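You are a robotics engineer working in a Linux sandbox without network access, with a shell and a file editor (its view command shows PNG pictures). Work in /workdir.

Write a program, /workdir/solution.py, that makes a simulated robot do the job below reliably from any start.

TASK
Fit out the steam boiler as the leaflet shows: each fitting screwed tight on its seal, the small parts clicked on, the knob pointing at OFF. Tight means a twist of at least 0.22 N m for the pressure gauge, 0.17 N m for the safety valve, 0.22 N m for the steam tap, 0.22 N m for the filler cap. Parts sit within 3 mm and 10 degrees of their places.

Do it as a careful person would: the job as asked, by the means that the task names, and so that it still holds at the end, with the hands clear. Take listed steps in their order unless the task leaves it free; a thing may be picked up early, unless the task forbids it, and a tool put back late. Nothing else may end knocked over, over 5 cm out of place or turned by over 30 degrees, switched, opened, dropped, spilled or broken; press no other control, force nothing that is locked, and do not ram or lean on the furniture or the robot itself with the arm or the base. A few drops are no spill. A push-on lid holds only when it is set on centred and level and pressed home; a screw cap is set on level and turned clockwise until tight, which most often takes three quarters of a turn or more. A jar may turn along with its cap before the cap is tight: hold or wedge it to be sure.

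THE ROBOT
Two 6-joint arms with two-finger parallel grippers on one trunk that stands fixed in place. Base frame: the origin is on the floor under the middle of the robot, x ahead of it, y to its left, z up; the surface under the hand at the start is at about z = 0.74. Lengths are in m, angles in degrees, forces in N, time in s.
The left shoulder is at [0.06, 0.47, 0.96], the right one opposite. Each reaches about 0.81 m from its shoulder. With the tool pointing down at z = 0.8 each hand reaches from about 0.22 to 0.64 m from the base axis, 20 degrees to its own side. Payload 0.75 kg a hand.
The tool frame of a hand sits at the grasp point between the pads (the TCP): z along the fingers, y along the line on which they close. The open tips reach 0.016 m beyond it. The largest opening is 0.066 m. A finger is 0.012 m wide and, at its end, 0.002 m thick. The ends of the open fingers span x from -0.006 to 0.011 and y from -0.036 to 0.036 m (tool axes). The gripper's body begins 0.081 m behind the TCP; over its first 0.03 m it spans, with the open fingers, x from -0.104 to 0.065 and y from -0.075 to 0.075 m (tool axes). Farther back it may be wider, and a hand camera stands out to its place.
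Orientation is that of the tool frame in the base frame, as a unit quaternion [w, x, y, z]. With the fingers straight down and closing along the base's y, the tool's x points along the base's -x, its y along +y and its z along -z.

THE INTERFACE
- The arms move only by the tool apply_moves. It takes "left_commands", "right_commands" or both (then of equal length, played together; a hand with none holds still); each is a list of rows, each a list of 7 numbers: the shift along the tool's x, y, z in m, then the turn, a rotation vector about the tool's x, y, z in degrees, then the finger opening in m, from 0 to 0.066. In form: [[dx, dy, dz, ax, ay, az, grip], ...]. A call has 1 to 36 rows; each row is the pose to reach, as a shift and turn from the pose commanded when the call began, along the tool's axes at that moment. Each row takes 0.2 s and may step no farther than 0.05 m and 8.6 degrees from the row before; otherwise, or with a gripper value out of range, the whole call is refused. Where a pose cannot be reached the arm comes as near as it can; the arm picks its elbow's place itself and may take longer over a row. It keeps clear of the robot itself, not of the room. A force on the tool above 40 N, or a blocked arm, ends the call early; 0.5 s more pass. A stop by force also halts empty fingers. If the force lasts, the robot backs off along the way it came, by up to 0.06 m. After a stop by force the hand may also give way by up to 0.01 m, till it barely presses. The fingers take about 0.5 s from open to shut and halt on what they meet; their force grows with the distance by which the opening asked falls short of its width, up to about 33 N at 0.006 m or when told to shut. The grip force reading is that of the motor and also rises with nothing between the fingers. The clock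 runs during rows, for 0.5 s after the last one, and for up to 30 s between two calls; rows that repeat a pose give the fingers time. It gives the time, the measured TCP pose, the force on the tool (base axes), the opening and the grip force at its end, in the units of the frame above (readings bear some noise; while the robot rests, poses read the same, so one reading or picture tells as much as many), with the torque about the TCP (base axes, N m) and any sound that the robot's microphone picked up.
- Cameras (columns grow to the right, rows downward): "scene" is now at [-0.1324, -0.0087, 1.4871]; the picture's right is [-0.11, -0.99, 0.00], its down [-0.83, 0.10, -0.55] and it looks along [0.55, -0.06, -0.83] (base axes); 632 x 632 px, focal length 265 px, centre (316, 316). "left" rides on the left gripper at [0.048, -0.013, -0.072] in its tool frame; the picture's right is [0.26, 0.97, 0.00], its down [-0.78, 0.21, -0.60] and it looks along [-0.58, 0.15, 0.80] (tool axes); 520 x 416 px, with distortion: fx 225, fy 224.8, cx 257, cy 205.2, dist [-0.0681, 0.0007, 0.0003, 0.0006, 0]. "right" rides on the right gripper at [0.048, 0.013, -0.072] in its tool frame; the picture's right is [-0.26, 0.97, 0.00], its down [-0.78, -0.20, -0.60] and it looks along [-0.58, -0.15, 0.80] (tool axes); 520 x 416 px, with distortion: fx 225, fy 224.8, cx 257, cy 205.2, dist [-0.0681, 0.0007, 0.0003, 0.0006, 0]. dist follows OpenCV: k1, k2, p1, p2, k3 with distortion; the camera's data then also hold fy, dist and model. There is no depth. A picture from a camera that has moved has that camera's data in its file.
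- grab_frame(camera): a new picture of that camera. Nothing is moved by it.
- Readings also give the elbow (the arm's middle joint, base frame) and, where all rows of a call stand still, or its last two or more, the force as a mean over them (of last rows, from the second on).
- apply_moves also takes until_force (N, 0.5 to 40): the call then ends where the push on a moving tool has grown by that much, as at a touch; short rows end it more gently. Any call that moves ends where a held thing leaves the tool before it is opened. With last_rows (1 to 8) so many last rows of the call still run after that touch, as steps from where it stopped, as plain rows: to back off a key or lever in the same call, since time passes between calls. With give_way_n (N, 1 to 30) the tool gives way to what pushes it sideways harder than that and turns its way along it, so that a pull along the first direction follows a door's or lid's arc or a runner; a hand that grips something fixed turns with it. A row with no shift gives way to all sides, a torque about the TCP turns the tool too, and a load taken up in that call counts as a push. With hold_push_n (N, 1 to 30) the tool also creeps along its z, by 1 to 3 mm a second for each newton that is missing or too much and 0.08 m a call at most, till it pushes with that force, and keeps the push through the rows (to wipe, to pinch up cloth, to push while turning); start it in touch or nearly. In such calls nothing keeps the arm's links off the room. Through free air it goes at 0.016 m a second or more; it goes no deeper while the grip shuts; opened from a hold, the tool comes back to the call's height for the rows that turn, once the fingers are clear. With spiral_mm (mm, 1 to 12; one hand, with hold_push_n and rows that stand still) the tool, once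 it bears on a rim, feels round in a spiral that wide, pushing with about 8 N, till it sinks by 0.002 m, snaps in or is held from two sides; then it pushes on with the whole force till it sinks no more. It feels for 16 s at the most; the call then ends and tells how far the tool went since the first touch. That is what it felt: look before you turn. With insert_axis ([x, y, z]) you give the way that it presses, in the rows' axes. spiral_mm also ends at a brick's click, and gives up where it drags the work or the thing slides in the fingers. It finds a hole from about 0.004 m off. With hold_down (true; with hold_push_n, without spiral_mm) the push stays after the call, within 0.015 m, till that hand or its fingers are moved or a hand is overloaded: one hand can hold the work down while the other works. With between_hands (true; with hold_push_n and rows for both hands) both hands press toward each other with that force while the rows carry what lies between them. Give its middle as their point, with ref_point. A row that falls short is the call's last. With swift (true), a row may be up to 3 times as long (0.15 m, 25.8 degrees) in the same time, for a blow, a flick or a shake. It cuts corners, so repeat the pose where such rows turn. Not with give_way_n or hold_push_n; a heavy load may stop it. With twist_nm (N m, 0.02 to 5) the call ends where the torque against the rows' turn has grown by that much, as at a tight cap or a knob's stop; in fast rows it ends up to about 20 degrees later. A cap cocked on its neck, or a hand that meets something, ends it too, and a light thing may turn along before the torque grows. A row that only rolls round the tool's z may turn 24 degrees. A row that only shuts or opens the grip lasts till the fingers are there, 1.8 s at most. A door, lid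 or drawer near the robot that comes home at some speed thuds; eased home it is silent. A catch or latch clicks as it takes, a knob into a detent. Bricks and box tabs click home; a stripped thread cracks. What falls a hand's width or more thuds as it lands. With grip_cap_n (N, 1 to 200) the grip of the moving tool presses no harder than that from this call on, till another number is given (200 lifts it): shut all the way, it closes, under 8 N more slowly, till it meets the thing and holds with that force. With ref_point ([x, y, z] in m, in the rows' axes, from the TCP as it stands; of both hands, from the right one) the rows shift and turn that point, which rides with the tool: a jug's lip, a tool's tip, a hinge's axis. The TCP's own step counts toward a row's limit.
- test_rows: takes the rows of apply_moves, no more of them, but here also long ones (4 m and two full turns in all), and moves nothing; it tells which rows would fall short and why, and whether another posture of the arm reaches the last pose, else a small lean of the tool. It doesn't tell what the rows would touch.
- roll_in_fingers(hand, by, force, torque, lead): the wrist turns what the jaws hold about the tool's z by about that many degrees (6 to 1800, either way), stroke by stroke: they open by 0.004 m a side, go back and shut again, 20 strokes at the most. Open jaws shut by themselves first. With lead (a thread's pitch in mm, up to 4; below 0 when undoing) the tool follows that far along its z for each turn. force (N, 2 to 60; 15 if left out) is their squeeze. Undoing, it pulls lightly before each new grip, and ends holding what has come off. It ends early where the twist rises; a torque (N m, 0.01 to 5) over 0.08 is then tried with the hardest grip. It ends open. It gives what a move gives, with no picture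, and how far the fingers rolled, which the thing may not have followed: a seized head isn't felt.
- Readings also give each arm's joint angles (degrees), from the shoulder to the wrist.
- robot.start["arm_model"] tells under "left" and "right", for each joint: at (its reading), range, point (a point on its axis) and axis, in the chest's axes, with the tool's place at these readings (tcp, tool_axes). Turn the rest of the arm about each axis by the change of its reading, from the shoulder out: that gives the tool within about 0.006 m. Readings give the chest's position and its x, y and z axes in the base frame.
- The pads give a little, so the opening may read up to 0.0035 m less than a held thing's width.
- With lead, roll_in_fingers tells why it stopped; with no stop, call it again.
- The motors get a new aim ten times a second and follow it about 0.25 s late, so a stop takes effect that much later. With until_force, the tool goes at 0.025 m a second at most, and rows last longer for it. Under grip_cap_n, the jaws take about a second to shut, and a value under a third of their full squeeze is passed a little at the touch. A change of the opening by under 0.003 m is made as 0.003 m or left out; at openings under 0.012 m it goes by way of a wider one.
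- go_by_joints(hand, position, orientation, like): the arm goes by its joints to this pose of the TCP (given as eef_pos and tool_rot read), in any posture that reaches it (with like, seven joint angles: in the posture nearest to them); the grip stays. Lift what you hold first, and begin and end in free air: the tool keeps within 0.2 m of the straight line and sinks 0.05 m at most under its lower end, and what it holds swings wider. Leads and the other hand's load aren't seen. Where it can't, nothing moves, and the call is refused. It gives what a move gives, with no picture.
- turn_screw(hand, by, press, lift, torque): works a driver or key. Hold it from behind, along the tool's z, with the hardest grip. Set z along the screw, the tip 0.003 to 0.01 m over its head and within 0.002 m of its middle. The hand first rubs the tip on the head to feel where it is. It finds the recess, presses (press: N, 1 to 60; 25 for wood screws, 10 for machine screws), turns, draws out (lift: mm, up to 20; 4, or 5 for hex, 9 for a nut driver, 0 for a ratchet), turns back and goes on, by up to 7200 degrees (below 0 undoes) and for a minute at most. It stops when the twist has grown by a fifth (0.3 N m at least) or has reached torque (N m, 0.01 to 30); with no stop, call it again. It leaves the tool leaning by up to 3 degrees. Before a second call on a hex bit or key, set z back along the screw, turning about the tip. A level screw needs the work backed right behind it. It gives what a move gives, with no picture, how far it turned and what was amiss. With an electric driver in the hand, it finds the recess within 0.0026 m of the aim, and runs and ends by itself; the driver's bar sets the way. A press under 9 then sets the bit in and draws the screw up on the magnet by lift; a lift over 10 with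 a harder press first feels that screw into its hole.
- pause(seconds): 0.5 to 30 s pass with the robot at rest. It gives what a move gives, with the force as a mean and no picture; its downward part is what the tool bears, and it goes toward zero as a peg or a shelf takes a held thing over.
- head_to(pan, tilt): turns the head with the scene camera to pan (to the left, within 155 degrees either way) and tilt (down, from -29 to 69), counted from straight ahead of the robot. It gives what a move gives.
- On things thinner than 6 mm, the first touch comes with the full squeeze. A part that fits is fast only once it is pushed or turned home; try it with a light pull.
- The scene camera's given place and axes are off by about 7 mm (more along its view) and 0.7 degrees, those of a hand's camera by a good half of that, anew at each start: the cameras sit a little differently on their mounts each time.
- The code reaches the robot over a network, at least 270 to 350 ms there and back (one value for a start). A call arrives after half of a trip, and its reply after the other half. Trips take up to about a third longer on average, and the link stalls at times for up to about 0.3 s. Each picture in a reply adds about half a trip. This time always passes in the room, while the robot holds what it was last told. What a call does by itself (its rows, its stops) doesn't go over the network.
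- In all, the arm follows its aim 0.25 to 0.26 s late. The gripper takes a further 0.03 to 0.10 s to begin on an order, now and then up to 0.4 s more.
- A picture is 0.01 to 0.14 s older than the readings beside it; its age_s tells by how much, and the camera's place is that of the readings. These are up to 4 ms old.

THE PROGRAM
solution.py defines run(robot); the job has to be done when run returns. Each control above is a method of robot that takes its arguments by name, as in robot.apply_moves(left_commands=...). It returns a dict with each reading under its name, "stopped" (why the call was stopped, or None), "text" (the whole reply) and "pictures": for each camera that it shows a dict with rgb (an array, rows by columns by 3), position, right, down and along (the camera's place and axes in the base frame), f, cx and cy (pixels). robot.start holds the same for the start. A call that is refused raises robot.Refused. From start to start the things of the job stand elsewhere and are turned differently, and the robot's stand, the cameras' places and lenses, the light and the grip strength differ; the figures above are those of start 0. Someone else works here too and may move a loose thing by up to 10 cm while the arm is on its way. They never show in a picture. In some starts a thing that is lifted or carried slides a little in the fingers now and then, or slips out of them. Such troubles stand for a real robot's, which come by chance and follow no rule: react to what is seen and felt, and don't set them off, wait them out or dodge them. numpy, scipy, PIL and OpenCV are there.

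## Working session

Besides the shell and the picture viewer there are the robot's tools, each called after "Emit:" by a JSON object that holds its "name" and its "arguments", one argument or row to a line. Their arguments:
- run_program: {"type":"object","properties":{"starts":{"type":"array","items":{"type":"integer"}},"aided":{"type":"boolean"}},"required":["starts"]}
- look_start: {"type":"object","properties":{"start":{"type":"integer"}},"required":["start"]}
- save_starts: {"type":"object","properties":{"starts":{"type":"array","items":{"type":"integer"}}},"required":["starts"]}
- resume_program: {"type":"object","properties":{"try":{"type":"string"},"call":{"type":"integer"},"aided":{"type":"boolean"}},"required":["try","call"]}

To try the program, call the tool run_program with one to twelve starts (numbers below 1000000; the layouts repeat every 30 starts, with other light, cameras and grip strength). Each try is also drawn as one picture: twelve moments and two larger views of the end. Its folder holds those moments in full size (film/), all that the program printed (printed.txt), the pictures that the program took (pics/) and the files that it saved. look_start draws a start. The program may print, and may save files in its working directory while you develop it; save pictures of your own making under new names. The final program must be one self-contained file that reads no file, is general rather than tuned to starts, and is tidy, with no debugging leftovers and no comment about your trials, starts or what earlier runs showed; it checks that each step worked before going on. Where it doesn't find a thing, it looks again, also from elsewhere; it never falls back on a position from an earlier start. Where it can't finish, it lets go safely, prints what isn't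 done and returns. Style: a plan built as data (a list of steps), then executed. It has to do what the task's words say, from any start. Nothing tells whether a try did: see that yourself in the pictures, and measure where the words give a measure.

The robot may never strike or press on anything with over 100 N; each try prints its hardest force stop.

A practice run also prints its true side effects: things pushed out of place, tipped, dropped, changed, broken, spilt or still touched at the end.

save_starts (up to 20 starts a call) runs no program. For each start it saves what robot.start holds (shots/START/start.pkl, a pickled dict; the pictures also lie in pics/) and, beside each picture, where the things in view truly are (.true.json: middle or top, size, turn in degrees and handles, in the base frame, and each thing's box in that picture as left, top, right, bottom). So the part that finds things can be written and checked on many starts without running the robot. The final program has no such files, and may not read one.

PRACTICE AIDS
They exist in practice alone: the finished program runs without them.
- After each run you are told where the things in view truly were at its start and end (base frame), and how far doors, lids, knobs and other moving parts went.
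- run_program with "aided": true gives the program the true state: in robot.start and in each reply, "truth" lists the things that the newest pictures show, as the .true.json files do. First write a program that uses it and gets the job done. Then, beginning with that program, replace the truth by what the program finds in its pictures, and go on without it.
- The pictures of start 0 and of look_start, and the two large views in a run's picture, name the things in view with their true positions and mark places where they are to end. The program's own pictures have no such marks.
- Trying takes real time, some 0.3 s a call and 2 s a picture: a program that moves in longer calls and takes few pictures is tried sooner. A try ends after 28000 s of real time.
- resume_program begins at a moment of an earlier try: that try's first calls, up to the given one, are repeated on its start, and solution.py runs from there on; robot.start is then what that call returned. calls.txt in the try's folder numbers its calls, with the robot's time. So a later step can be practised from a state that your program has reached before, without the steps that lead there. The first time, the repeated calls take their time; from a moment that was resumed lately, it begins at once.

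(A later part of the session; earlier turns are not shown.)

```bash
cd /workdir && cat src/i_*.py src/j_*.py
```

```text
# ---------------------------------------------------------------------------- choosing how to take a thing

HOVER = 0.04
DESCENT = list(shift(z=np.array([0, 0.015, HOVER])))
REGRASP_COST = 2.0
TAKEABLE = 4.0
SHOVE = 0.035
ATTITUDES = np.array([(tilt, azimuth, roll) for tilt in range(0, 66, 8) for roll in range(0, 360, 20)
                      for azimuth in range(-60, 61, 15 if tilt else 360)], float).T
Grasp = namedtuple('Grasp', 'arm hold tool point index')
Pusher = namedtuple('Pusher', 'arm width end load')
Shove = namedtuple('Shove', 'cost pusher tool way', defaults=[None] * 3)


def awkwardness(arm, tools, width, bulks, moves=DESCENT):
    """The cost of each tool pose, with these moves from it; infinite where there is no reach or no room."""
    cost = (angle_between(tools[:, :3, 2], -UP) / 60) ** 2
    cost[cost > 1.4] = np.inf
    spare, room = np.full(len(tools), 99.0), np.full(len(tools), 1.0)
    q = arm.joints_for(tools)
    cost += ramp(q[:, 2], 70, 40) ** 2 + ramp(q[:, 4], 35, 15) ** 2
    for move in moves:
        open_ = np.isfinite(cost)
        spare[open_] = np.minimum(spare[open_], slack(arm.joints_for(move @ tools[open_])))
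        cost[spare < 0] = np.inf
    for move in moves:
        open_ = np.isfinite(cost)
        if open_.any():
            room[open_] = np.minimum(room[open_], clearance(move @ tools[open_], hand_balls(width), bulks))
        cost[room < 1.5 * MM] = np.inf
    return cost + ramp(spare, 16, 0) ** 2 + 2 * ramp(room, 9 * MM, 0) ** 2


def pusher(arm, rake=None, in_hand=None):
    """A hand's shut fingertips, or the top end of a part that it holds by the foot."""
    if rake is None:
        return Pusher(arm, 0, TIP - 4 * MM * UP, hand_balls(0)[:12])
    return Pusher(arm, rake.holds[-1].width, apply(in_hand, (rake.height - 3 * MM) * UP), rake.surface(in_hand))


class Planner(Mover):
    """Chooses the arm, the grasp, and any shove or stop on the table by which a thing gets to its place."""

    def grasp_costs(self, holds, T, bulks, play=0.005, dropping=False):
        """The cost of each grasp on a thing at pose T, by arm, hold, lean and azimuth."""
        costs = np.full((2, len(holds), len(LEANS), len(AZIMUTHS)), np.inf, np.float32)
        for i, arm in enumerate(self.arms.values()):
            for j, hold in enumerate(holds):
                tools = above(T, max(0, MM - hold.low) * dropping) @ hold.tools[hold.fits.any(1)]
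                costs[i, j, hold.fits.any(1)] = awkwardness(arm, tools.reshape(-1, 4, 4), hold.opening(play),
                                                            bulks).reshape(tools.shape[:2]) + 0.3 * j
        return costs

    def grasp_at(self, holds, index):
        side, kind, lean, azimuth = index
        hold = holds[kind]
        return Grasp(self.arms[SIDES[side]], hold, hold.tools[lean, azimuth], hold.points[lean], tuple(index))

    def best_grasp(self, hold, T, bulks, across):
        """The easiest grasp without play; its fingers close square to a level direction, if one is given."""
        costs = self.grasp_costs([hold], T, bulks, 0) + 5 * ((T @ hold.tools)[..., :3, 1] @ across) ** 2
        if np.isinf(costs.min()):
            raise Trouble('there is no room for a hand')
        return self.grasp_at([hold], np.unravel_index(costs.argmin(), costs.shape))

    def by_spin(self, thing, T, spins, bulks, dropping=False):
        """The poses that T gives at these steps of spin, and what each grasp costs there."""
        costs = self.grasp_costs(thing.holds, T, bulks, 0.004, dropping)
        return [(T @ rot('z', AZIMUTHS[k]), np.roll(costs, -k, -1)) for k in spins]

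    def free_spots(self, thing, bulks):
        """Free places on the table: one between the arms and one in front of each."""
        points = np.c_[GRID[8::3, ::3].reshape(-1, 2), np.full(GRID[8::3, ::3].size // 2, TABLE + 0.01)]
        inland = -TABLE_TOP.moved(self.boiler).distance(points) - 0.015
        room = np.min([inland] + [bulk.distance(points) for bulk in bulks], 0) - thing.shape.radius
        crowding = np.where(room > 0.006, 0.08 * ramp(room, 0.05, 0), np.inf)
        far = [norm(points - SHOULDER[side], axis=1) for side in SIDES]
        wishes = [np.maximum(*far)] + [norm(points[:, :2] - (0.42, 0.33 * SIGN[side]), axis=1) / 3 for side in SIDES]
        return [points[np.argmin(wish + crowding), :2] for wish in wishes]

    def stops(self, thing, bulks, dropping, tilts=None):
        """The poses in which the thing could be set down on its way, with the grasps' costs."""
        found = []
        for x, y in self.free_spots(thing, bulks):
            for tilt in tilts or thing.tilts:
                T = thing.resting(tilt, 0, 0, TABLE)
                spins = [k for k, spin in enumerate(AZIMUTHS) if thing.lowest(T @ rot('z', spin)) > TABLE - 2 * MM]
                for yaw in [0] if tilt == 0 else range(0, 360 * (tilt < 160), 30):
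                    found += self.by_spin(thing, shift(x, y) @ rot('z', yaw) @ T, spins, bulks, dropping)
        return found

    def taking_costs(self, thing, T, bulks):
        fits = np.array([hold.fits & (hold.low > 0 or on_peg(thing, T)) for hold in thing.holds])
        return np.where(fits, self.grasp_costs(thing.holds, T, bulks), np.inf)

    def plan_transfer(self, thing, goals, bulks):
        """The first carry of the cheapest way to one of the goals: its cost, the grasp, the pose to set the
        thing at, and whether that is a goal."""
        taking = self.taking_costs(thing, thing.T, bulks)
        own = np.where([hold.fits for hold in thing.holds], 0, np.inf).astype(np.float32)
        places, onward = goals, 2 * np.array([cost for _, cost in goals]) + own
        for side, kind, lean, _ in thing.tried:
            onward[:, side, kind, max(lean - 1, 0):lean + 2] += 1.5
        if (taking + onward).min() > REGRASP_COST + 1:
            stops = self.stops(thing, bulks, False)
            places, retaking = goals + stops, np.array([cost for _, cost in stops]) + own
            setting = np.array([cost for _, cost in self.stops(thing, bulks, True)]) + own \
                if thing.name in PEG_SEATS else retaking
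            for _ in range(2):
                rest = (retaking + onward.min(0)).min((1, 2, 3, 4), keepdims=True)
                onward = np.vstack([onward[:len(goals)], setting + rest + REGRASP_COST])
        total = taking + onward
        place, *index = np.unravel_index(total.argmin(), total.shape)
        return total.min(), self.grasp_at(thing.holds, index), places[place][0], place < len(goals)

    def escapes(self, thing, bulks):
        """The straight ways along which a thing could slide to where it can be taken: cost, direction and length."""
        points, edge, found = thing.surface(above(thing.T, 3 * MM))[:, :3], TABLE_TOP.moved(self.boiler), []
        least = min(0, *(bulk.distance(points).min() for bulk in bulks)) - MM
        for way in rot('z', AZIMUTHS)[:, :3, 0]:
            for length in np.arange(0.02, 0.2, 0.02):
                swept = points + way * np.array([length, length - 0.01])[:, None, None]
                if min(bulk.distance(swept).min() for bulk in bulks) < least or edge.distance(swept).max() > -0.015:
                    break
                cost = self.taking_costs(thing, pose(way * length) @ thing.T, bulks).min()
                if cost < TAKEABLE - 0.4:
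                    found.append((length / SHOVE + cost / 2, way, length))
                    break
        return sorted(found, key=lambda escape: escape[0])

    def shove_at(self, pusher, thing, T, way, bulks, bound=np.inf):
        """The easiest shove along a way for a thing at pose T: low down and with room to spare, if that can be."""
        own, heights = [bulk.moved(T) for bulk in thing.bulks], thing.surface(T)[:, 2]
        moves, balls = np.array(DESCENT + [pose(way * SHOVE)]), np.vstack([pusher.load, hand_balls(pusher.width)])
        best = Shove(bound)
        for rise in np.arange(0, max(np.ptp(heights) - 0.014, MM), 0.005):
            line = np.r_[apply(T, thing.shape.centre)[:2], heights.min() + 0.011 + rise] - np.outer(range(80), way * MM)
            room = np.min([bulk.distance(line + lift * UP) for bulk in own for lift in (0, 0.01, 0.02)], 0)
            for standoff, handicap in ((0.018, 70 * rise), (0.012, 70 * rise + 0.5)):
                if handicap > best.cost or room[0] > -MM:
                    break
                tools = from_above(pusher.arm.side, line[np.argmax(room > standoff)], *ATTITUDES) @ pose(-pusher.end)
                costs = awkwardness(pusher.arm, tools, pusher.width, bulks, moves) + handicap
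                for i in np.argsort(costs)[:min(60, np.sum(costs < best.cost))]:
                    path = moves @ tools[i]
                    if min(clearance(path[:-1], balls, own).min(), clearance(path, pusher.load, bulks).min()) > 2 * MM:
                        best = Shove(costs[i], pusher, tools[i], way)
                        break
        return best if best.pusher else Shove(np.inf)

    def plan_shove(self, pusher, thing, escapes, bulks):
        """The first shove along the cheapest escape that this pusher can see through."""
        best = Shove(np.inf)
        for cost, way, length in escapes:
            first = self.shove_at(pusher, thing, thing.T, way, bulks, 2 * (best.cost - cost))
            last = pose(way * (length - 0.025)) @ thing.T
            if first.pusher and (length < 0.05 or self.shove_at(pusher, thing, last, way, bulks).pusher):
                best = first._replace(cost=cost + first.cost / 2)
        return best

    def rake_costs(self, rake, thing, escapes, bulks):
        """For each grasp on the rake, the cost of shoving the thing clear with it."""
        hold, costs = rake.holds[-1], np.full((2, len(rake.holds), len(LEANS), len(AZIMUTHS)), np.inf, np.float32)
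        for i, arm in enumerate(self.arms.values()):
            for lean in np.flatnonzero(hold.fits.any(1)):
                costs[i, -1, lean] = self.plan_shove(pusher(arm, rake, inverse(hold.tools[lean, 0])), thing, escapes, bulks).cost
        return costs - min(costs.min(), 99)


# ---------------------------------------------------------------------------- taking and setting down


def unspun(T, like):
    """T turned about its own axis to be as near as it can to another pose."""
    return T @ rot('z', heading(T[:3, :3].T @ like[:3, 0]))


def on_boiler(site, height):
    """The pose, in the boiler's frame, of an upright thing on a site with its lower end that high (mm)."""
    return shift(*np.array([*SITES[site], height]) * MM)


class Handler(Planner):
    """Takes things, carries them and sets them down, looking before and after."""

    def set_grip(self, arm, width, force=200):
        arm.grip = width
        arm.command([arm.aim], wait=1, grip_cap_n=force)

    def shut(self, arm, thing, hold, force):
        self.set_grip(arm, 0, force)
        if abs(arm.width + 0.0015 - hold.width) > 0.0045:
            raise Trouble(f'the fingers missed the {thing.name}')

    def slide(self, arm, T, pace=0.3):
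        arm.insist(arm.slide(T, pace=pace))

    def rise(self, arm, height=HOVER, pace=0.3):
        self.slide(arm, arm.tool_at(lifted(arm, arm.q, height)), pace)

    def hover(self, arm, T, opening):
        """Brings an empty hand to just above a tool pose."""
        arm.grip = arm.spread = opening
        self.go(arm, arm.joints_for(above(T, HOVER)))

    def merit(self, thing, T, view, outlines):
        """How well a fit is borne out by edges and colours."""
        backdrop = Backdrop(view, self.bodies(view, [thing]))
        return agreement(outlines) + 0.3 * backdrop.overlap(thing.shape, (inverse(self.camera(view)) @ T)[None])[0]

    def refit(self, thing, T, views, doubt):
        """Fits a thing that is close to T, whichever way its spout or its mark points."""
        T, outlines = self.refine(thing, T, views, doubt, reaches=(8, 6, 4, 3, 2, 2))
        if thing.period == 360:
            return self.refine(thing, self.best_spin(thing, T, views, thing.shape), views, doubt, reaches=(4, 2))
        return T, outlines

    def confirm(self, thing, views):
        """Refits a resting thing to close views of it."""
        doubt = self.rest_doubt(thing, thing.T, 0.003, 4) * [1, 1, 1, 1.5, 1.5, 1, 1]
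        T, outlines = self.refit(thing, thing.T, views, doubt)
        merit = self.merit(thing, T, views[-1], outlines)
        if merit < 0.5:
            wider = self.try_at(thing, thing.T, [Backdrop(view, self.bodies(view, [thing])) for view in views])
            merit, T = wider if wider[0] > merit + 0.05 else (merit, T)
        if merit < FAINT:
            raise Trouble(f'the {thing.name} is not where it was')
        thing.T = T

    def take(self, thing, grasp):
        arm, hold, planned, views = grasp.arm, grasp.hold, thing.T, []
        self.hover(arm, planned @ grasp.tool, hold.opening(0.007))
        for height in (0.016, 0.008):
            views.append(self.look(arm))
            self.confirm(thing, views)
            target = (unspun(thing.T, planned) if hold.any_spin else thing.T) @ grasp.tool
            if norm(gap(target, planned @ grasp.tool)[3:]) > 35:
                raise Trouble(f'the {thing.name} lies otherwise than it seemed')
            self.slide(arm, above(target, height), 0.1)
        arm.home_in(target, grasp.point, 0.8 * MM)
        if hold.loose:
            width = hold.width - 0.5 * MM * (thing.misses % 4)
            self.set_grip(arm, width + (0.004 if hold.low > 0 else -0.0033))  # on a peg, this brings it into line
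            self.set_grip(arm, width)
            if arm.width > hold.width + 0.004:
                raise Trouble(f'the fingers met something beside the {thing.name}')
        else:
            self.shut(arm, thing, hold, thing.squeeze)
        in_hand = inverse(arm.tool) @ thing.T
        off_centre = (apply(in_hand, hold.middle) - apply(inverse(grasp.tool), hold.middle))[1]
        arm.held, arm.grasp, arm.in_hand = thing, grasp, shift(y=-off_centre) @ in_hand
        self.rise(arm, pace=0.08 if hold.loose else 0.12)
        self.check_hand(arm, self.look(arm))

    def check_hand(self, arm, view):
        """Measures how the held thing sits between the fingers."""
        thing, back, guess, pivot = arm.held, inverse(arm.mount), arm.in_hand, arm.grasp.hold.middle
        doubt = np.array([2 * MM, 0.5 * MM, 2 * MM, 1.5, 5, 1.5, 4])
        target = (view, thing.shape, lambda x: back @ vary(guess, pivot, x), self.bodies(view, [thing]))
        x, _, outlines = fit([target], np.diag(doubt) ** 2, reaches=(9, 7, 5, 3, 2, 2))
        T = arm.tool @ vary(guess, pivot, x)
        merit = self.merit(thing, T, view, outlines)
        if merit < (0.5 if arm.cradling else 0.15):
            raise Trouble(f'the {thing.name} is not seen in the hand')
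        arm.in_hand = view.in_hand = vary(guess, pivot, x)

    def let_go(self, arm):
        thing = arm.held
        thing.T, arm.held = arm.tool @ arm.in_hand, None
        self.set_grip(arm, arm.grasp.hold.opening(0.004), thing.squeeze)
        self.rise(arm)

    def landing(self, arm, place):
        """The tool pose that sets the held thing at a place, as nearly so as leaves the hand room and reach."""
        thing, planned, bulks = arm.held, place @ arm.grasp.tool, self.bulks()
        slip, pivot = gap(place @ inverse(arm.in_hand), planned), apply(planned, arm.grasp.point)
        for share in (1, 0.6, 0.3, 0):
            T = nudge(planned, slip * share * [0, 0, 0, 1, 1, 1], pivot)
            T = pose(apply(place, thing.middle) - apply(T @ arm.in_hand, thing.middle)) @ T
            tips = apply(T, hand_balls(arm.width)[:6, :3] * np.array([[[1, 1, 1]], [[1, -1, 1]]]))[..., 2].min()
            T = above(T, TABLE - min(thing.lowest(T @ arm.in_hand) + 0.5 * MM, tips))
            if clearance(T, hand_balls(arm.width + 0.008), bulks)[0] > MM and slack(arm.joints_for(T)) > -3:
                break
        return T

    def set_down(self, arm, place, looking=True):
        """Sets the held thing on the table."""
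        thing = arm.held
        self.go(arm, arm.joints_for(above(self.landing(arm, place), HOVER)))
        if looking:
            self.check_hand(arm, self.look(arm))
        target = self.landing(arm, place)
        try:
            self.slide(arm, above(target, 0.01), 0.15)
            arm.sink(target, apply(arm.in_hand, thing.middle))
        except Trouble:
            if arm.held.lowest(arm.tool @ arm.in_hand) > TABLE + 0.025:
                raise
            arm.relax()
        self.let_go(arm)
        thing.T = pose((thing.centre - apply(place, thing.middle)) * [1, 1, 0]) @ place
        if looking:
            self.confirm(thing, [self.look(arm)])

    def bring(self, thing, goals):
        """Gets a thing into a hand that suits one of the goals, which are poses with the costs of the grasps there;
        returns that arm and that pose."""
        self.dislodge(thing)
        for _ in range(5):
            cost, grasp, place, final = self.plan_transfer(thing, goals, self.bulks([thing]))
            if np.isinf(cost):
                raise Trouble(f'no hand can bring the {thing.name} to its place')
            self.take(thing, grasp)
            if final:
                return grasp.arm, place
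            self.set_down(grasp.arm, place)
        raise Trouble(f'the {thing.name} does not come to lie well')

    def move_aside(self, thing):
        self.dislodge(thing)
        self.set_down(*self.bring(thing, self.stops(thing, self.bulks(), True, thing.tilts[:1])))

    def takeable(self, thing):
        return thing.T is not None and not thing.fitted \
            and self.taking_costs(thing, thing.T, self.bulks([thing])).min() < TAKEABLE

    def shove(self, thing, shove):
        arm, planned, end = shove.pusher.arm, thing.centre, shove.pusher.end
        arm.grip = 0
        self.go(arm, arm.joints_for(above(shove.tool, HOVER)))
        view = self.look(arm)
        if arm.held is not None:
            self.check_hand(arm, view)
            end = pusher(arm, arm.held, arm.in_hand).end
        with suppress(Trouble):  # the pusher may hide the thing
            self.confirm(thing, [view])
        start = pose((thing.centre - planned) * [1, 1, 0]) @ shove.tool @ pose(shove.pusher.end - end)
        self.slide(arm, above(start, 0.015), 0.1)
        arm.sink(start, end)
        self.slide(arm, pose(shove.way * SHOVE) @ start, 0.05)
        self.slide(arm, pose(shove.way * (SHOVE - 0.01) + UP * HOVER) @ start, 0.15)
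        self.find(thing, [thing.centre + shove.way * (SHOVE - 0.01)], [self.look(arm)])

    def dislodge(self, thing):
        """Shoves a thing that no hand can take till one can: with the fingertips, or else with a long part as a rake.
        Parts that are in the way of that are moved aside."""
        shoves = 0
        while not self.takeable(thing):
            bulks, shoves = self.bulks([thing]), shoves + 1
            escapes = self.escapes(thing, bulks)
            shove = min((self.plan_shove(pusher(arm, arm.held, arm.in_hand), thing, escapes, bulks)
                         for arm in self.arms.values()), key=lambda shove: shove.cost)
            if shove.pusher and shoves < 16:
                self.shove(thing, shove)
            elif self.taking_costs(thing, thing.T, bulks).min() < np.inf:
                break
            elif shoves >= 16 or not self.get_help(thing, escapes):
                raise Trouble(f'no hand can get at the {thing.name}')
        if shoves:
            self.clear_hands()

    def get_help(self, thing, escapes):
        """Takes a rake with which the thing can be shoved, or else moves its nearest neighbour aside."""
        self.clear_hands()
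        for rake in (self.things[name] for name in RAKES):
            if self.takeable(rake):
                goals = [(rake.T, self.rake_costs(rake, thing, escapes, self.bulks([thing, rake])))]
                if self.plan_transfer(rake, goals, self.bulks([rake]))[0] < np.inf:
                    return self.bring(rake, goals)
        for other in sorted(self.placed([thing]), key=lambda other: norm(other.centre - thing.centre)):
            if norm(other.centre - thing.centre) < 0.2 and other.holds and not on_peg(other, other.T) and self.takeable(other):
                self.move_aside(other)
                return True
        return False

    def clear_hands(self):
        """Gets the hands empty and up in free air; returns the places where what they held may be."""
        places = []
        for arm in self.arms.values():
            thing, low = arm.held, arm.tool[2, 3] < 0.98
            if low or thing is not None:
                arm.relax()
            if thing is not None:
                places.append(apply(arm.tool @ arm.in_hand, thing.middle))
                arm.held = thing if arm.width > 0.002 else None
            if arm.held is None and arm.grip < arm.spread:
                self.set_grip(arm, arm.spread)
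            if low and not arm.slide(arm.tool_at(lifted(arm, arm.q, HOVER)), pace=0.12):
                arm.relax()
                arm.held = None
                self.set_grip(arm, arm.spread)
                self.rise(arm, pace=0.12)
            if arm.held is not None:
                cost, place = min(((costs[arm.grasp.index], T) for T, costs in self.stops(thing, self.bulks(), True)),
                                  key=lambda stop: stop[0])
                self.set_down(arm, place if np.isfinite(cost) else thing.T, looking=False)
                places.append(thing.centre)
            if arm.tool[2, 3] < 0.96:
                self.travel(arm, lifted(arm, arm.q, 0.08), None)
        return places

    def boiler_seen(self, view, site):
        """The boiler's pose as this one view shows it, which holds for small moves of that arm."""
        guess, back, centre = self.boiler, inverse(self.camera(view)), np.r_[SITES[site], 0] * MM
        doubt, others = np.diag([1.5 * MM] * 3 + [0.5] * 3 + [0.01]) ** 2, self.boiler_target(view)[3]

        def place(x):
            return back @ vary(guess, centre, x)

        x = fit([(view, BOILER_MARKS, place, others + [(BOILER_CASE, back @ guess)])], doubt, reaches=(7, 5, 3, 2))[0]
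        return vary(guess, centre, fit([(view, BOILER, place, others)], doubt, x, (2, 2))[0])

    def sight(self, arm, site, rest):
        """Looks at the held thing and the boiler; returns the tool pose that puts the thing at a pose on a site."""
        view = self.look(arm)
        self.check_hand(arm, view)
        target = self.boiler_seen(view, site) @ rest @ inverse(arm.in_hand)
        if clearance(target, hand_balls(arm.width), self.bulks())[0] < -3 * MM or slack(arm.joints_for(target)) < -6:
            raise Trouble(f'the {arm.held.name} sits badly in the hand')
        return target

    def line_up(self, arm, site, rest, entry):
        """Brings the held thing over a site, its lower end just above the entry; returns the tool pose at which
        it would rest there in a pose given in the boiler's frame."""
        clear = entry - arm.held.lowest(rest)
        self.go(arm, arm.joints_for(above(self.boiler @ rest @ inverse(arm.in_hand), clear + 0.03)))
        for tries in range(4):
            for height, across in ((14, 3), (4, 1.5), (3, 0.3)):
                target = self.sight(arm, site, rest)
                arm.home_in(above(target, clear + height * MM), arm.in_hand[:3, 3], across * MM)
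            if norm(arm.error(target, arm.in_hand[:3, 3])[:2]) < (0.7 + 0.3 * tries) * MM:
                return target
            self.rise(arm, 0.022)
        raise Trouble(f'the {arm.held.name} does not come into line')

    def inspect(self, arm, thing, site):
        """Looks for a thing at each height at which it may be on its site; returns its pose from that site."""
        view = self.look(arm)
        seen = self.boiler_seen(view, site) @ inverse(self.boiler)
        doubt, best = np.array([0.8 * MM, 0.8 * MM, 2.5 * MM, 4, 4, 0.1, 8]), (0.0, None)
        for start in sorted(thing.haunts, key=lambda T: abs(T[2, 3] - thing.T[2, 3])):
            if best[0] < SURE or thing.name in PEG_SEATS:
                T, outlines = self.refit(thing, seen @ unspun(start, thing.T), [view], doubt)
                best = max(best, (self.merit(thing, T, view, outlines), T), key=lambda found: found[0])
        merit, T = best
        if merit < FAINT:
            raise Trouble(f'the {thing.name} is not seen on its site')
        thing.T = inverse(seen) @ T
        return inverse(self.boiler @ on_boiler(site, 0)) @ thing.T
```

```bash
cd /workdir && cat src/k_*.py src/l_*.py src/m_*.py; cat dev/rec.py dev/hlp.py
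```

```text
# ---------------------------------------------------------------------------- fitting things on the boiler

THREAD_TURN = 1080
MOST_TWIST = 0.3
TRIES = 7


class Fitter(Handler):
    """The ways in which a part goes on: each takes up the work wherever it stands."""

    def is_on(self, thing, step):
        T = inverse(self.boiler @ on_boiler(step.site, 0)) @ thing.T
        highest = max((step.entry + step.rest) / 2, step.rest + 4) * MM
        return not thing.jammed and norm(T[:2, 3]) < 3 * MM and T[2, 3] < highest \
            and angle_between(T[:3, 2], UP) < (30 if thing.name in PEG_SEATS else 22)

    def check_seated(self, thing, step, T, within):
        if abs(T[2, 3] - step.seat * MM) > within or not self.is_on(thing, step):
            raise Trouble(f'the {thing.name} is not down on its seat')

    def fetch(self, thing, step):
        """Gets a part into a hand; returns that arm and the pose, in the boiler's frame, that it is to rest in."""
        thing.jammed, thing.turned = False, 0
        goal = self.boiler @ on_boiler(step.site, step.rest)
        arm, rest = self.bring(thing, self.by_spin(thing, goal, step.spins, self.bulks([thing])))
        thing.tried.append(arm.grasp.index)
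        return arm, inverse(self.boiler) @ rest

    def lay_ready(self, thing, step):
        """Moves a part into the open if no hand could take it once the parts before it are on the boiler."""
        before = {self.things[other.part]: self.boiler @ on_boiler(other.site, other.seat)
                  for other in FITTING[:[other.part for other in FITTING].index(step.part)]}
        bulks = self.bulks([thing, *before]) + [bulk.moved(T) for other, T in before.items() for bulk in other.bulks]
        if self.taking_costs(thing, thing.T, bulks).min() > TAKEABLE - 0.4:
            self.move_aside(thing)

    def insert(self, thing, step):
        """Brings a part and slides it on till it rests, feeling round where it does not go on at once; returns
        the arm and the tool pose at which the part would be home."""
        (arm, rest), depth = self.fetch(thing, step), (step.entry - step.rest) * MM
        for _ in range(3):
            target, end = self.line_up(arm, step.site, rest, step.entry * MM), arm.in_hand[:3, 3]
            left = arm.sink(target, end, patience=2)
            if left > depth / 2:
                target = arm.rub(target, end)
                left = arm.sink(target, end, patience=2)
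            if left < depth / 2:
                return arm, pose(UP * (step.seat - step.rest) * MM - arm.error(target, end)[:3] * [1, 1, 0]) @ target
            arm.relax()
            self.rise(arm, 0.025)
        raise Trouble(f'the {thing.name} does not go on')

    def press(self, thing, step, width, across=0 * UP, **forces):
        """Presses a part home with the fingertips that far apart (mm); returns the arm and the height left."""
        hold, seat = Hold(thing.height / MM, width, 0, leans=(0, 60)), self.boiler @ on_boiler(step.site, step.seat)
        bulks = [bulk for bulk in self.bulks([thing]) if norm(bulk.T[:2, 3] - seat[:2, 3]) > 0.002]
        grasp = self.best_grasp(hold, seat, bulks, across)
        arm, clear = grasp.arm, (step.rest - step.seat + 4) * MM
        self.hover(arm, above(seat @ grasp.tool, clear - 0.015), hold.width)
        for height, within in ((0.01, 3 * MM), (0, 0.8 * MM)):
            target = self.boiler_seen(self.look(arm), step.site) @ inverse(self.boiler) @ seat @ grasp.tool
            arm.home_in(above(target, clear + height), grasp.point, within)
        left = arm.push(target, grasp.point, **forces)
        self.rise(arm)
        self.set_grip(arm, WIDE)
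        thing.T = unspun(above(seat, max(left, 0)), thing.T)
        return arm, left

    def slip_over(self, thing, step):
        """Slips a ring over the tip of its stud, and lets go only when it is seen to be in line."""
        arm, rest = self.fetch(thing, step)
        target = self.line_up(arm, step.site, rest, step.entry * MM)
        for _ in range(4):
            arm.sink(above(target, -MM), arm.in_hand[:3, 3], patience=2)
            target = self.sight(arm, step.site, rest)
            error = arm.error(target, arm.in_hand[:3, 3])
            if norm(error[:2]) < 1.1 * MM and norm(error[3:5]) < 15:
                self.let_go(arm)
                return self.inspect(arm, thing, step.site)
            arm.home_in(above(target, -error[2]), arm.in_hand[:3, 3], 0.3 * MM)
        raise Trouble(f'the {thing.name} does not come into line')

    def lay_seal(self, thing, step):
        """Lays a seal on its stud and presses it down, on its high and its low side if it is tilted."""
        if not self.is_on(thing, step):
            self.slip_over(thing, step)
        for again in range(4):
            if not self.is_on(thing, step):
                raise Trouble(f'the {thing.name} is not on its stud')
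            hinge, radius = np.cross(UP, thing.T[:3, 2]), thing.shape.corners[:, 0].max() / MM
            tilted = again > 0 or norm(hinge) * radius > 5
            arm, left = self.press(thing, step, 2 * radius - 8.2, unit(hinge) * tilted, hardest=24, enough=18)
            T = self.inspect(arm, thing, step.site)
            if left < 2 * MM:
                return self.check_seated(thing, step, T, 3.5 * MM)
        thing.jammed = True
        raise Trouble(f'the {thing.name} does not go down')

    def drop_in(self, thing, step):
        arm, _ = self.insert(thing, step)
        self.let_go(arm)
        self.check_seated(thing, step, self.inspect(arm, thing, step.site), 3 * MM)

    def click_on(self, thing, step):
        """Pushes a part on while it is held, and if that brings no click, harder from above."""
        arm = self.arms['left']
        clicks, seat = arm.clicks, self.boiler @ on_boiler(step.site, step.seat)
        try:
            if not thing.clicked and not self.is_on(thing, step):
                arm, target = self.insert(thing, step)
                if arm.clicks == clicks:
                    arm.push(target, arm.in_hand[:3, 3], hardest=18)
                self.let_go(arm)
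            for _ in range(3):
                if thing.clicked or arm.clicks > clicks:
                    thing.T = unspun(seat, thing.T)
                    return
                arm, left = self.press(thing, step, 0, hardest=33)
                if left < -3 * MM:
                    raise Trouble(f'the {thing.name} is not on its site')
        finally:
            thing.clicked |= arm.clicks > clicks
        thing.jammed = not thing.clicked
        raise Trouble(f'the {thing.name} does not click')

    def best_stroke(self, thing):
        """The grasp from which the longest easy turn can be made, and that turn."""
        hold = thing.holds[0]
        costs = np.where(hold.fits, self.grasp_costs([hold], thing.T, self.bulks([thing])), np.inf)
        worst, options = costs, []
        for steps in range(1, 21):
            worst = np.maximum(worst, np.roll(costs, steps, -1))
            options.append((worst.min() + 8 / steps, steps, worst.argmin()))
        cost, steps, index = min(options)
        if np.isinf(cost):
            raise Trouble(f'there is no room to turn the {thing.name}')
        return self.grasp_at([hold], np.unravel_index(index, costs.shape)), 15 * steps

    def surround(self, grasp, T, site):
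        """Brings open fingers down round a part at pose T; returns how its arm's camera would correct T."""
        arm = grasp.arm
        self.hover(arm, T @ grasp.tool, grasp.hold.opening(0.005))
        for height, across in ((0.012, 3 * MM), (0, 1.2 * MM)):
            seen = self.boiler_seen(self.look(arm), site) @ inverse(self.boiler)
            arm.home_in(above(seen @ T @ grasp.tool, height), grasp.point, across)
        return seen

    def swing(self, grasp, T, start, end, lead=0.0, **options):
        """Turns the hand clockwise round the axis of pose T; returns the angle that it got to."""
        arm, angles = grasp.arm, np.linspace(start, end, int(abs(end - start) / 2) + 2)
        path = arm.joints_for(T @ shift(z=-lead * (angles - start) / 360) @ rot('z', -angles) @ grasp.tool)
        return end if arm.follow(path[1:], **options) else angles[np.abs(path - arm.q).sum(1).argmin()]

    def tighten(self, thing, step):
        """Turns a part stroke by stroke, till two strokes end with the twist asked for, over what idle ones read.
        The grip is such that it slips before the thread can come to harm."""
        def place():
            height = step.seat + (step.rest - step.seat) * max(0, 1 - thing.turned / THREAD_TURN)
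            return unspun(self.boiler @ on_boiler(step.site, height), start)

        start, hold, lead = thing.T, thing.holds[0], (step.rest - step.seat) * MM * 360 / THREAD_TURN
        thing.T = place()
        grasp, stroke = self.best_stroke(thing)
        arm, seen, firm = grasp.arm, self.surround(grasp, place(), step.site), 0
        angle = self.swing(grasp, seen @ place(), 0, stroke, pace=0.6) if thing.turned > THREAD_TURN / 2 else 0
        idle = [arm.twist(thing.T)] * (angle == stroke)
        for extra in range(-THREAD_TURN // stroke - 3, 8):
            begin = max(0, stroke - 60) if firm or extra > 0 else 0
            if arm.in_step and angle != begin:
                self.swing(grasp, seen @ place(), angle, begin, pace=0.9)
            T = place() @ rot('z', -begin)
            if not arm.in_step or norm(arm.error(seen @ T @ grasp.tool, grasp.point)[:3]) > 4 * MM:
                self.rise(arm)
                seen = self.surround(grasp, T, step.site)
            self.shut(arm, thing, hold, (1 + 0.1 * max(extra, 0)) / hold.width)
            angle = self.swing(grasp, seen @ place(), begin, stroke, lead, pace=0.6, twist_nm=MOST_TWIST)
            thing.turned, thing.T = thing.turned + angle - begin, thing.T @ rot('z', begin - angle)
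            if arm.in_step and thing.turned < 0.85 * THREAD_TURN:
                idle.append(arm.twist(thing.T))
            elif thing.turned > 0.9 * THREAD_TURN or extra > 0:
                firm += 'torque' in arm.stop or arm.in_step and arm.twist(thing.T) - np.median(idle or [0.3]) > step.twist
            if not arm.in_step:
                arm.relax()
            self.set_grip(arm, hold.opening(0.004))
            if firm == 2:
                thing.T = place()
                self.rise(arm)
                return self.set_grip(arm, WIDE)
        thing.turned, thing.jammed = 0, thing.misses > 1
        raise Trouble(f'the {thing.name} does not come tight')

    def screw_on(self, thing, step):
        if not self.is_on(thing, step):
            self.let_go(self.insert(thing, step)[0])
        self.tighten(thing, step)

    def click_and_point(self, thing, step):
        """Clicks a knob on, and turns it till its mark points along the boiler's x."""
        self.click_on(thing, step)
        for _ in range(6):
            grasp, stroke = self.best_stroke(thing)
            arm, T = grasp.arm, thing.T @ rot('z', -stroke / 2)
            self.hover(arm, T @ grasp.tool, WIDE)
            off = heading(self.inspect(arm, thing, step.site)[:3, 0])
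            if abs(off) < 4:
                return
            T = unspun(self.boiler @ on_boiler(step.site, step.seat), T)
            seen = self.surround(grasp, T, step.site)
            self.shut(arm, thing, grasp.hold, thing.squeeze)
            angle = self.swing(grasp, seen @ T, 0, np.clip(off, -stroke / 2, stroke / 2), pace=0.2, twist_nm=MOST_TWIST)
            thing.T = thing.T @ rot('z', -angle)
            arm.relax()
            self.set_grip(arm, grasp.hold.opening(0.004))
            self.rise(arm)
        raise Trouble(f'the {thing.name} does not point at OFF')

    def carry_out(self, step):
        """Does a step; after a trouble it clears the hands, finds the part again and goes on from there."""
        thing = self.things[step.part]
        heights = np.linspace(step.seat, step.entry, int((step.entry - step.seat) / 5) + 2)
        thing.haunts = [self.boiler @ on_boiler(step.site, height) for height in heights]
        if thing.name in PEG_SEATS:
            inner = norm(thing.shape.corners[:, :2], axis=1).min()
            for tilt in rot('y', np.array([20, 55])):  # hanging from the tip
                hang = shift(inner * (1 - tilt[0, 0]) - 0.75 * MM, 0, -0.85 * inner * tilt[0, 2]) @ tilt
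                thing.haunts += list(self.boiler @ on_boiler(step.site, step.entry) @ rot('z', AZIMUTHS[::3]) @ hang)
        for thing.misses in range(TRIES):
            try:
                if thing.misses or thing.T is None:
                    places = [self.boiler[:3, 3] if thing.T is None else thing.centre] + self.clear_hands()
                    if not thing.clicked and thing.turned < 180:
                        self.find(thing, places)
                step.action(self, thing, step)
                thing.fitted = step.action is not Fitter.lay_ready
                return True
            except Trouble as trouble:
                print(f'{step.part}, try {thing.misses + 1}: {trouble}')
                if isinstance(trouble, Hopeless):
                    break
        return False

    def withdraw(self):
        """Sets down what is held and takes both hands clear."""
        for _ in range(3):
            try:
                self.clear_hands()
                for side, arm in self.arms.items():
                    self.travel(arm, self.rest_posture(side), None)
                return
            except Trouble as trouble:
                print(f'withdrawing: {trouble}')


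# ---------------------------------------------------------------------------- the job

# Heights are in mm over the boiler's top, for a part's lower end: where it enters its site, where it comes to
# rest by its own weight, and where it sits when it is home. The twist, in N m, makes a fitting tight; the spins
# are the steps of AZIMUTHS by which a part may be turned on its site.
Step = namedtuple('Step', 'action part site entry rest seat twist spins', defaults=[0, range(len(AZIMUTHS))])
FITTING = [
    Step(Fitter.lay_seal, 'black seal', 'WATER', 30.8, 30.0, 4.6),
    Step(Fitter.lay_seal, 'green seal', 'STEAM', 22.8, 22.0, 4.6),
    Step(Fitter.lay_seal, 'red seal', 'SAFETY', 22.8, 21.5, 4.6),
    Step(Fitter.lay_seal, 'blue seal', 'GAUGE', 22.8, 21.5, 4.6),
    Step(Fitter.drop_in, 'strainer', 'WATER', 30.8, 8.8, 8.8),
    Step(Fitter.screw_on, 'filler cap', 'WATER', 30.8, 14.6, 8.6, twist=0.22),
    Step(Fitter.screw_on, 'safety valve', 'SAFETY', 22.8, 13.1, 8.6, twist=0.17),
    Step(Fitter.screw_on, 'steam tap', 'STEAM', 22.8, 13.1, 8.6, twist=0.22),
    Step(Fitter.screw_on, 'pressure gauge', 'GAUGE', 22.8, 13.1, 8.6, twist=0.22),
    Step(Fitter.click_on, 'red handwheel', 'STEAM', 66.1, 56.5, 55.0),
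    Step(Fitter.click_on, 'green lens', 'green post', 8.6, 2.5, 0.0),
    Step(Fitter.click_on, 'red lens', 'red post', 8.6, 2.5, 0.0),
    Step(Fitter.click_on, 'blue stopper', 'OUTLET', 20.0, 5.0, 2.9),
    Step(Fitter.click_and_point, 'heat knob', 'knob pin', 11.8, 2.5, 0.0, spins=[0]),
]
PLAN = [step._replace(action=Fitter.lay_ready) for step in FITTING[6:] + FITTING[4:6]] + FITTING


def run(robot):
    fitter = Fitter(robot)
    try:
        fitter.survey()
        for step in PLAN:
            if not fitter.carry_out(step) and step in FITTING:
                break
    except Trouble as trouble:
        print(f'surveying: {trouble}')
    if fitter.leaflet is not None:
        fitter.withdraw()
    missing = [step.part for step in FITTING if not fitter.things[step.part].fitted]
    print('Not fitted: ' + ', '.join(missing) if missing else 'The boiler is fitted out.')


import pickle, time, traceback
np.set_printoptions(precision=2, suppress=True, linewidth=200)
LOG=[]
class Rec:
    def __init__(s,r): s._r=r;s.start=r.start;s.Refused=r.Refused;s.last=r.start;s.truth={};LOG.append(('start',{},s._strip(r.start)))
    def _strip(s,o):
        d={k:v for k,v in o.items() if k!='pictures'}
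        t=o.get('truth') or []
        if isinstance(t,dict): t=t.get('things',[])
        for a in t: s.truth[a['name']]=a
        if 'time' in o: s.time=o['time']
        d['pictures']={c:{k:v for k,v in p.items() if k!='rgb'} for c,p in o.get('pictures',{}).items()};return d
    def __getattr__(s,n):
        def f(**k):
            o=getattr(s._r,n)(**k);LOG.append((n,k,s._strip(o)));s.last=o
            if o.get('stopped') and 'left the tool' not in o['stopped'] and 'torque grew' not in o['stopped'] or 'out of reach' in o['text']: print('!!',ncalls(),(o.get('stopped') or str(extra(o)))[:90])
            return o
        return f
def extra(o): return [l for l in o['text'].split('\n') if not l.startswith(('left_','right_','chest','head pan','time','left joints allow','right joints allow'))]
def note(tag,**k): LOG.append(('note:'+tag,k,{}))
import builtins
say=builtins.print
TRACE=open('trace.txt','w')
def print(*a,**k): say(*a,**k,file=TRACE,flush=True)
def run(robot):
    try: main(Rec(robot))
    except Exception: say(traceback.format_exc()[-1000:]);print(traceback.format_exc())
    finally: pickle.dump(LOG,open('log.pkl','wb'))
TN=lambda n:n.replace('blue stopper','blue outlet stopper').replace(' lens',' lamp lens')
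def ncalls(): return sum(1 for n,_,_ in LOG if not n.startswith('note') and n!='start')+Rec.base
Rec.base=0
def save(W,tag):
    d=dict(errors=W.errors,doubt=W.doubt,boiler_guess=W.boiler_guess,leaflet=W.leaflet,call=ncalls(),truth=W.robot.truth,
        things={n:(t.T,t.fitted) for n,t in W.things.items()},arms={s:(a.aim,a.in_step,a.lean,a.grip,a.held and (a.held.name,a.grasp.index),a.in_hand) for s,a in W.arms.items()},
        first={s:(dict(rgb=v.rgb,f=v.focal[0],fy=v.focal[1],cx=v.middle[0],cy=v.middle[1],dist=v.distortion),None) for s,v in W.first_views.items()})
    pickle.dump(d,open('ck_%s.pkl'%tag,'wb'));print('ck',tag,d['call'])
def load(W,path):
    d=pickle.load(open('/workdir/runs/%s/ck_%s.pkl'%tuple(path.split(':')),'rb'));W.adopt(d['errors'],d['doubt']);W.boiler_guess,W.leaflet=d['boiler_guess'],d['leaflet'];Rec.base=d['call']
    if hasattr(W.robot,'truth'): W.robot.truth={**d['truth'],**W.robot.truth}
    for n,(T,f) in d['things'].items(): W.things[n].T,W.things[n].fitted=T,f
    for s,a in W.arms.items(): a.aim,a.in_step,a.lean,a.grip,h,a.in_hand=d['arms'][s];a.held=h and W.things[h[0]];a.grasp=h and W.grasp_at(a.held.holds,h[1])
    for s,(p,m) in d['first'].items(): v=W.first_views[s]=View(p);v.side,v.width,v.held,v.window=s,WIDE,None,None
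import sys
VERBOSE=False;CUR=[''];MERIT=[0]
E6=np.array([1e3,1e3,1e3,1,1,1])
def hook(cls,name):
    def deco(f):
        old=getattr(cls,name);setattr(cls,name,lambda *a,**k:f(old,*a,**k))
    return deco
def tr(W,n): t=W.robot.truth.get(TN(n),{});return '%s y%s t%s'%(t.get('centre'),t.get('yaw'),t.get('tilt'))
def sounds(arm): return [l[:50] for l in extra(arm.reply) if l.strip() and 'stops so far' not in l][:2] or ''
def caller(n=3): return sys._getframe(n).f_code.co_name
@hook(Handler,'merit')
def _(old,W,th,T,v,outs):
    m=old(W,th,T,v,outs);MERIT[0]=m;note('fit',kind=caller(),name=th.name,T=T,agree=agreement(outs),merit=m,errors=W.errors,boiler=W.boiler,side=v.side);return m
@hook(Handler,'take')
def _(old,W,th,g):
    print(' take %s c%d %s hold %d lean %.0f'%(th.name,ncalls(),g.arm.side,th.holds.index(g.hold),angle_between((th.T@g.tool)[:3,2],-UP)),tr(W,th.name));old(W,th,g)
    print('  held w%.1f m%.2f'%(g.arm.width*1e3,MERIT[0]),(gap(g.arm.in_hand@pose(g.hold.middle),inverse(g.tool)@pose(g.hold.middle))*E6).round(1))
@hook(Handler,'set_down')
def _(old,W,arm,place,**k):
    th=arm.held;old(W,arm,place,**k);print('  set c%d'%ncalls(),(th.centre*1e3).round(),'t%.0f'%angle_between(th.T[:3,2],UP),tr(W,th.name))
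@hook(Handler,'sight')
def _(old,W,arm,site,rest):
    T=old(W,arm,site,rest);e=-arm.error(T,arm.in_hand[:3,3])*E6;note('sight',e=e,name=arm.held.name,in_hand=arm.in_hand)
    if e[2]<rest[2,3]*0+[s.entry-s.rest for s in FITTING if s.part==arm.held.name][0]+8: print('   sight c%d'%ncalls(),e.round(1)[:5],'m%.2f'%MERIT[0],tr(W,arm.held.name))
    return T
@hook(Arm,'sink')
def _(old,arm,T,p,**k):
    c=ncalls();left=old(arm,T,p,**k);who=caller()
    if who in('insert','slip_over','shove'): print('  sink c%d n%d'%(ncalls(),ncalls()-c),(-arm.error(T,p)*E6).round(1)[:5],'w%.1f F%.0f'%(arm.width*1e3,norm(arm.force)),tr(arm,CUR[0]),sounds(arm))
    return left
@hook(Arm,'rub')
def _(old,arm,T,p):
    c=ncalls();R=old(arm,T,p);print('  rub n%d'%(ncalls()-c),(gap(R,T)[:2]*1e3).round(1));return R
@hook(Arm,'push')
def _(old,s,T,p,*a,**k):
    c=s.clicks;n=ncalls();left=old(s,T,p,*a,**k);print('  push c%d n%d left %.1f click %d'%(ncalls(),ncalls()-n,left*1e3,s.clicks-c),s.side[0],'lean %.0f'%angle_between(s.tool[:3,2],-UP),(s.error(T,p)[:2]*1e3).round(1),tr(s,CUR[0]));return left
@hook(Handler,'inspect')
def _(old,W,arm,th,site):
    T=old(W,arm,th,site);print('  seat c%d'%ncalls(),(T[:3,3]*1e3).round(1),'tilt %.1f head %.0f'%(angle_between(T[:3,2],UP),heading(T[:3,0])),tr(W,th.name));return T
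@hook(Fitter,'best_stroke')
def _(old,W,th):
    g,stroke=old(W,th);print('  strokes c%d'%ncalls(),g.arm.side,stroke,'lean %.0f'%angle_between(g.tool[:3,2],-UP));return g,stroke
@hook(Fitter,'swing')
def _(old,W,g,T,a,b,*r,**k):
    e=old(W,g,T,a,b,*r,**k);arm=g.arm
    if 'twist_nm' in k: print('  turn %.0f'%(e-a),'g%.0f M %.2f'%(arm.reply[arm.side+'_grasp_force'],arm.twist(T)),tr(W,CUR[0])[15:],arm.stop[-28:] if 'tool pass' not in arm.stop else 'FORCE')
    return e
@hook(Handler,'shove')
def _(old,W,th,sh):
    print('  shove',th.name,'c%d t%.0f'%(ncalls(),W.robot.time),(apply(th.T,th.shape.centre)*1e3).round(),'tilt %.0f'%angle_between(th.T[:3,2],UP),tr(W,th.name),'%.1f %s %s way %.0f h%.0f'%(sh.cost,sh.pusher.arm.side,'rake' if sh.pusher.width else 'tips',heading(sh.way),(apply(sh.tool,sh.pusher.end)[2]-TABLE)*1e3));old(W,th,sh)
def fresh(robot,ck=None):
    W=Fitter(robot)
    if ck: load(W,ck)
    else: W.survey();save(W,'survey');print('missing',[n for n,t in W.things.items() if t.T is None])
    return W
def held(W): return W.arms['left' if W.arms['left'].held else 'right']
def simple(W,names=None,stop=False,limit=3800,plan=None):
    out=[];broken=set()
    for step in plan or PLAN:
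        ready=step.action is Fitter.lay_ready;tag=('ready ' if ready else '')+step.part
        if (names is None or step.part in names) and not W.things[step.part].fitted and W.robot.time<limit and step.site not in broken:
            c=ncalls();print('==',tag,'t%.0f c%d'%(W.robot.time,c));CUR[0]=step.part
            try:
                ok=W.carry_out(step)
                if ok and ncalls()>c: save(W,tag.replace(' ','_'))
                if not ok: print('FAILED',tag);W.withdraw()
            except Exception: print(traceback.format_exc());ok=False;out.append('EXC')
            if not ok: broken.add(step.site)
            if not ok or W.things[step.part].misses or ready and ncalls()>c: out.append('%s %s'%(tag,'FAILED' if not ok else '+%d'%W.things[step.part].misses))
            if stop and not ok: break
    W.withdraw();s='END t%.0f cpu %.0f c%d %s'%(W.robot.time,time.process_time(),ncalls(),'; '.join(out));say(s);print(s)
NAMES=[s.part for s in FITTING]
```

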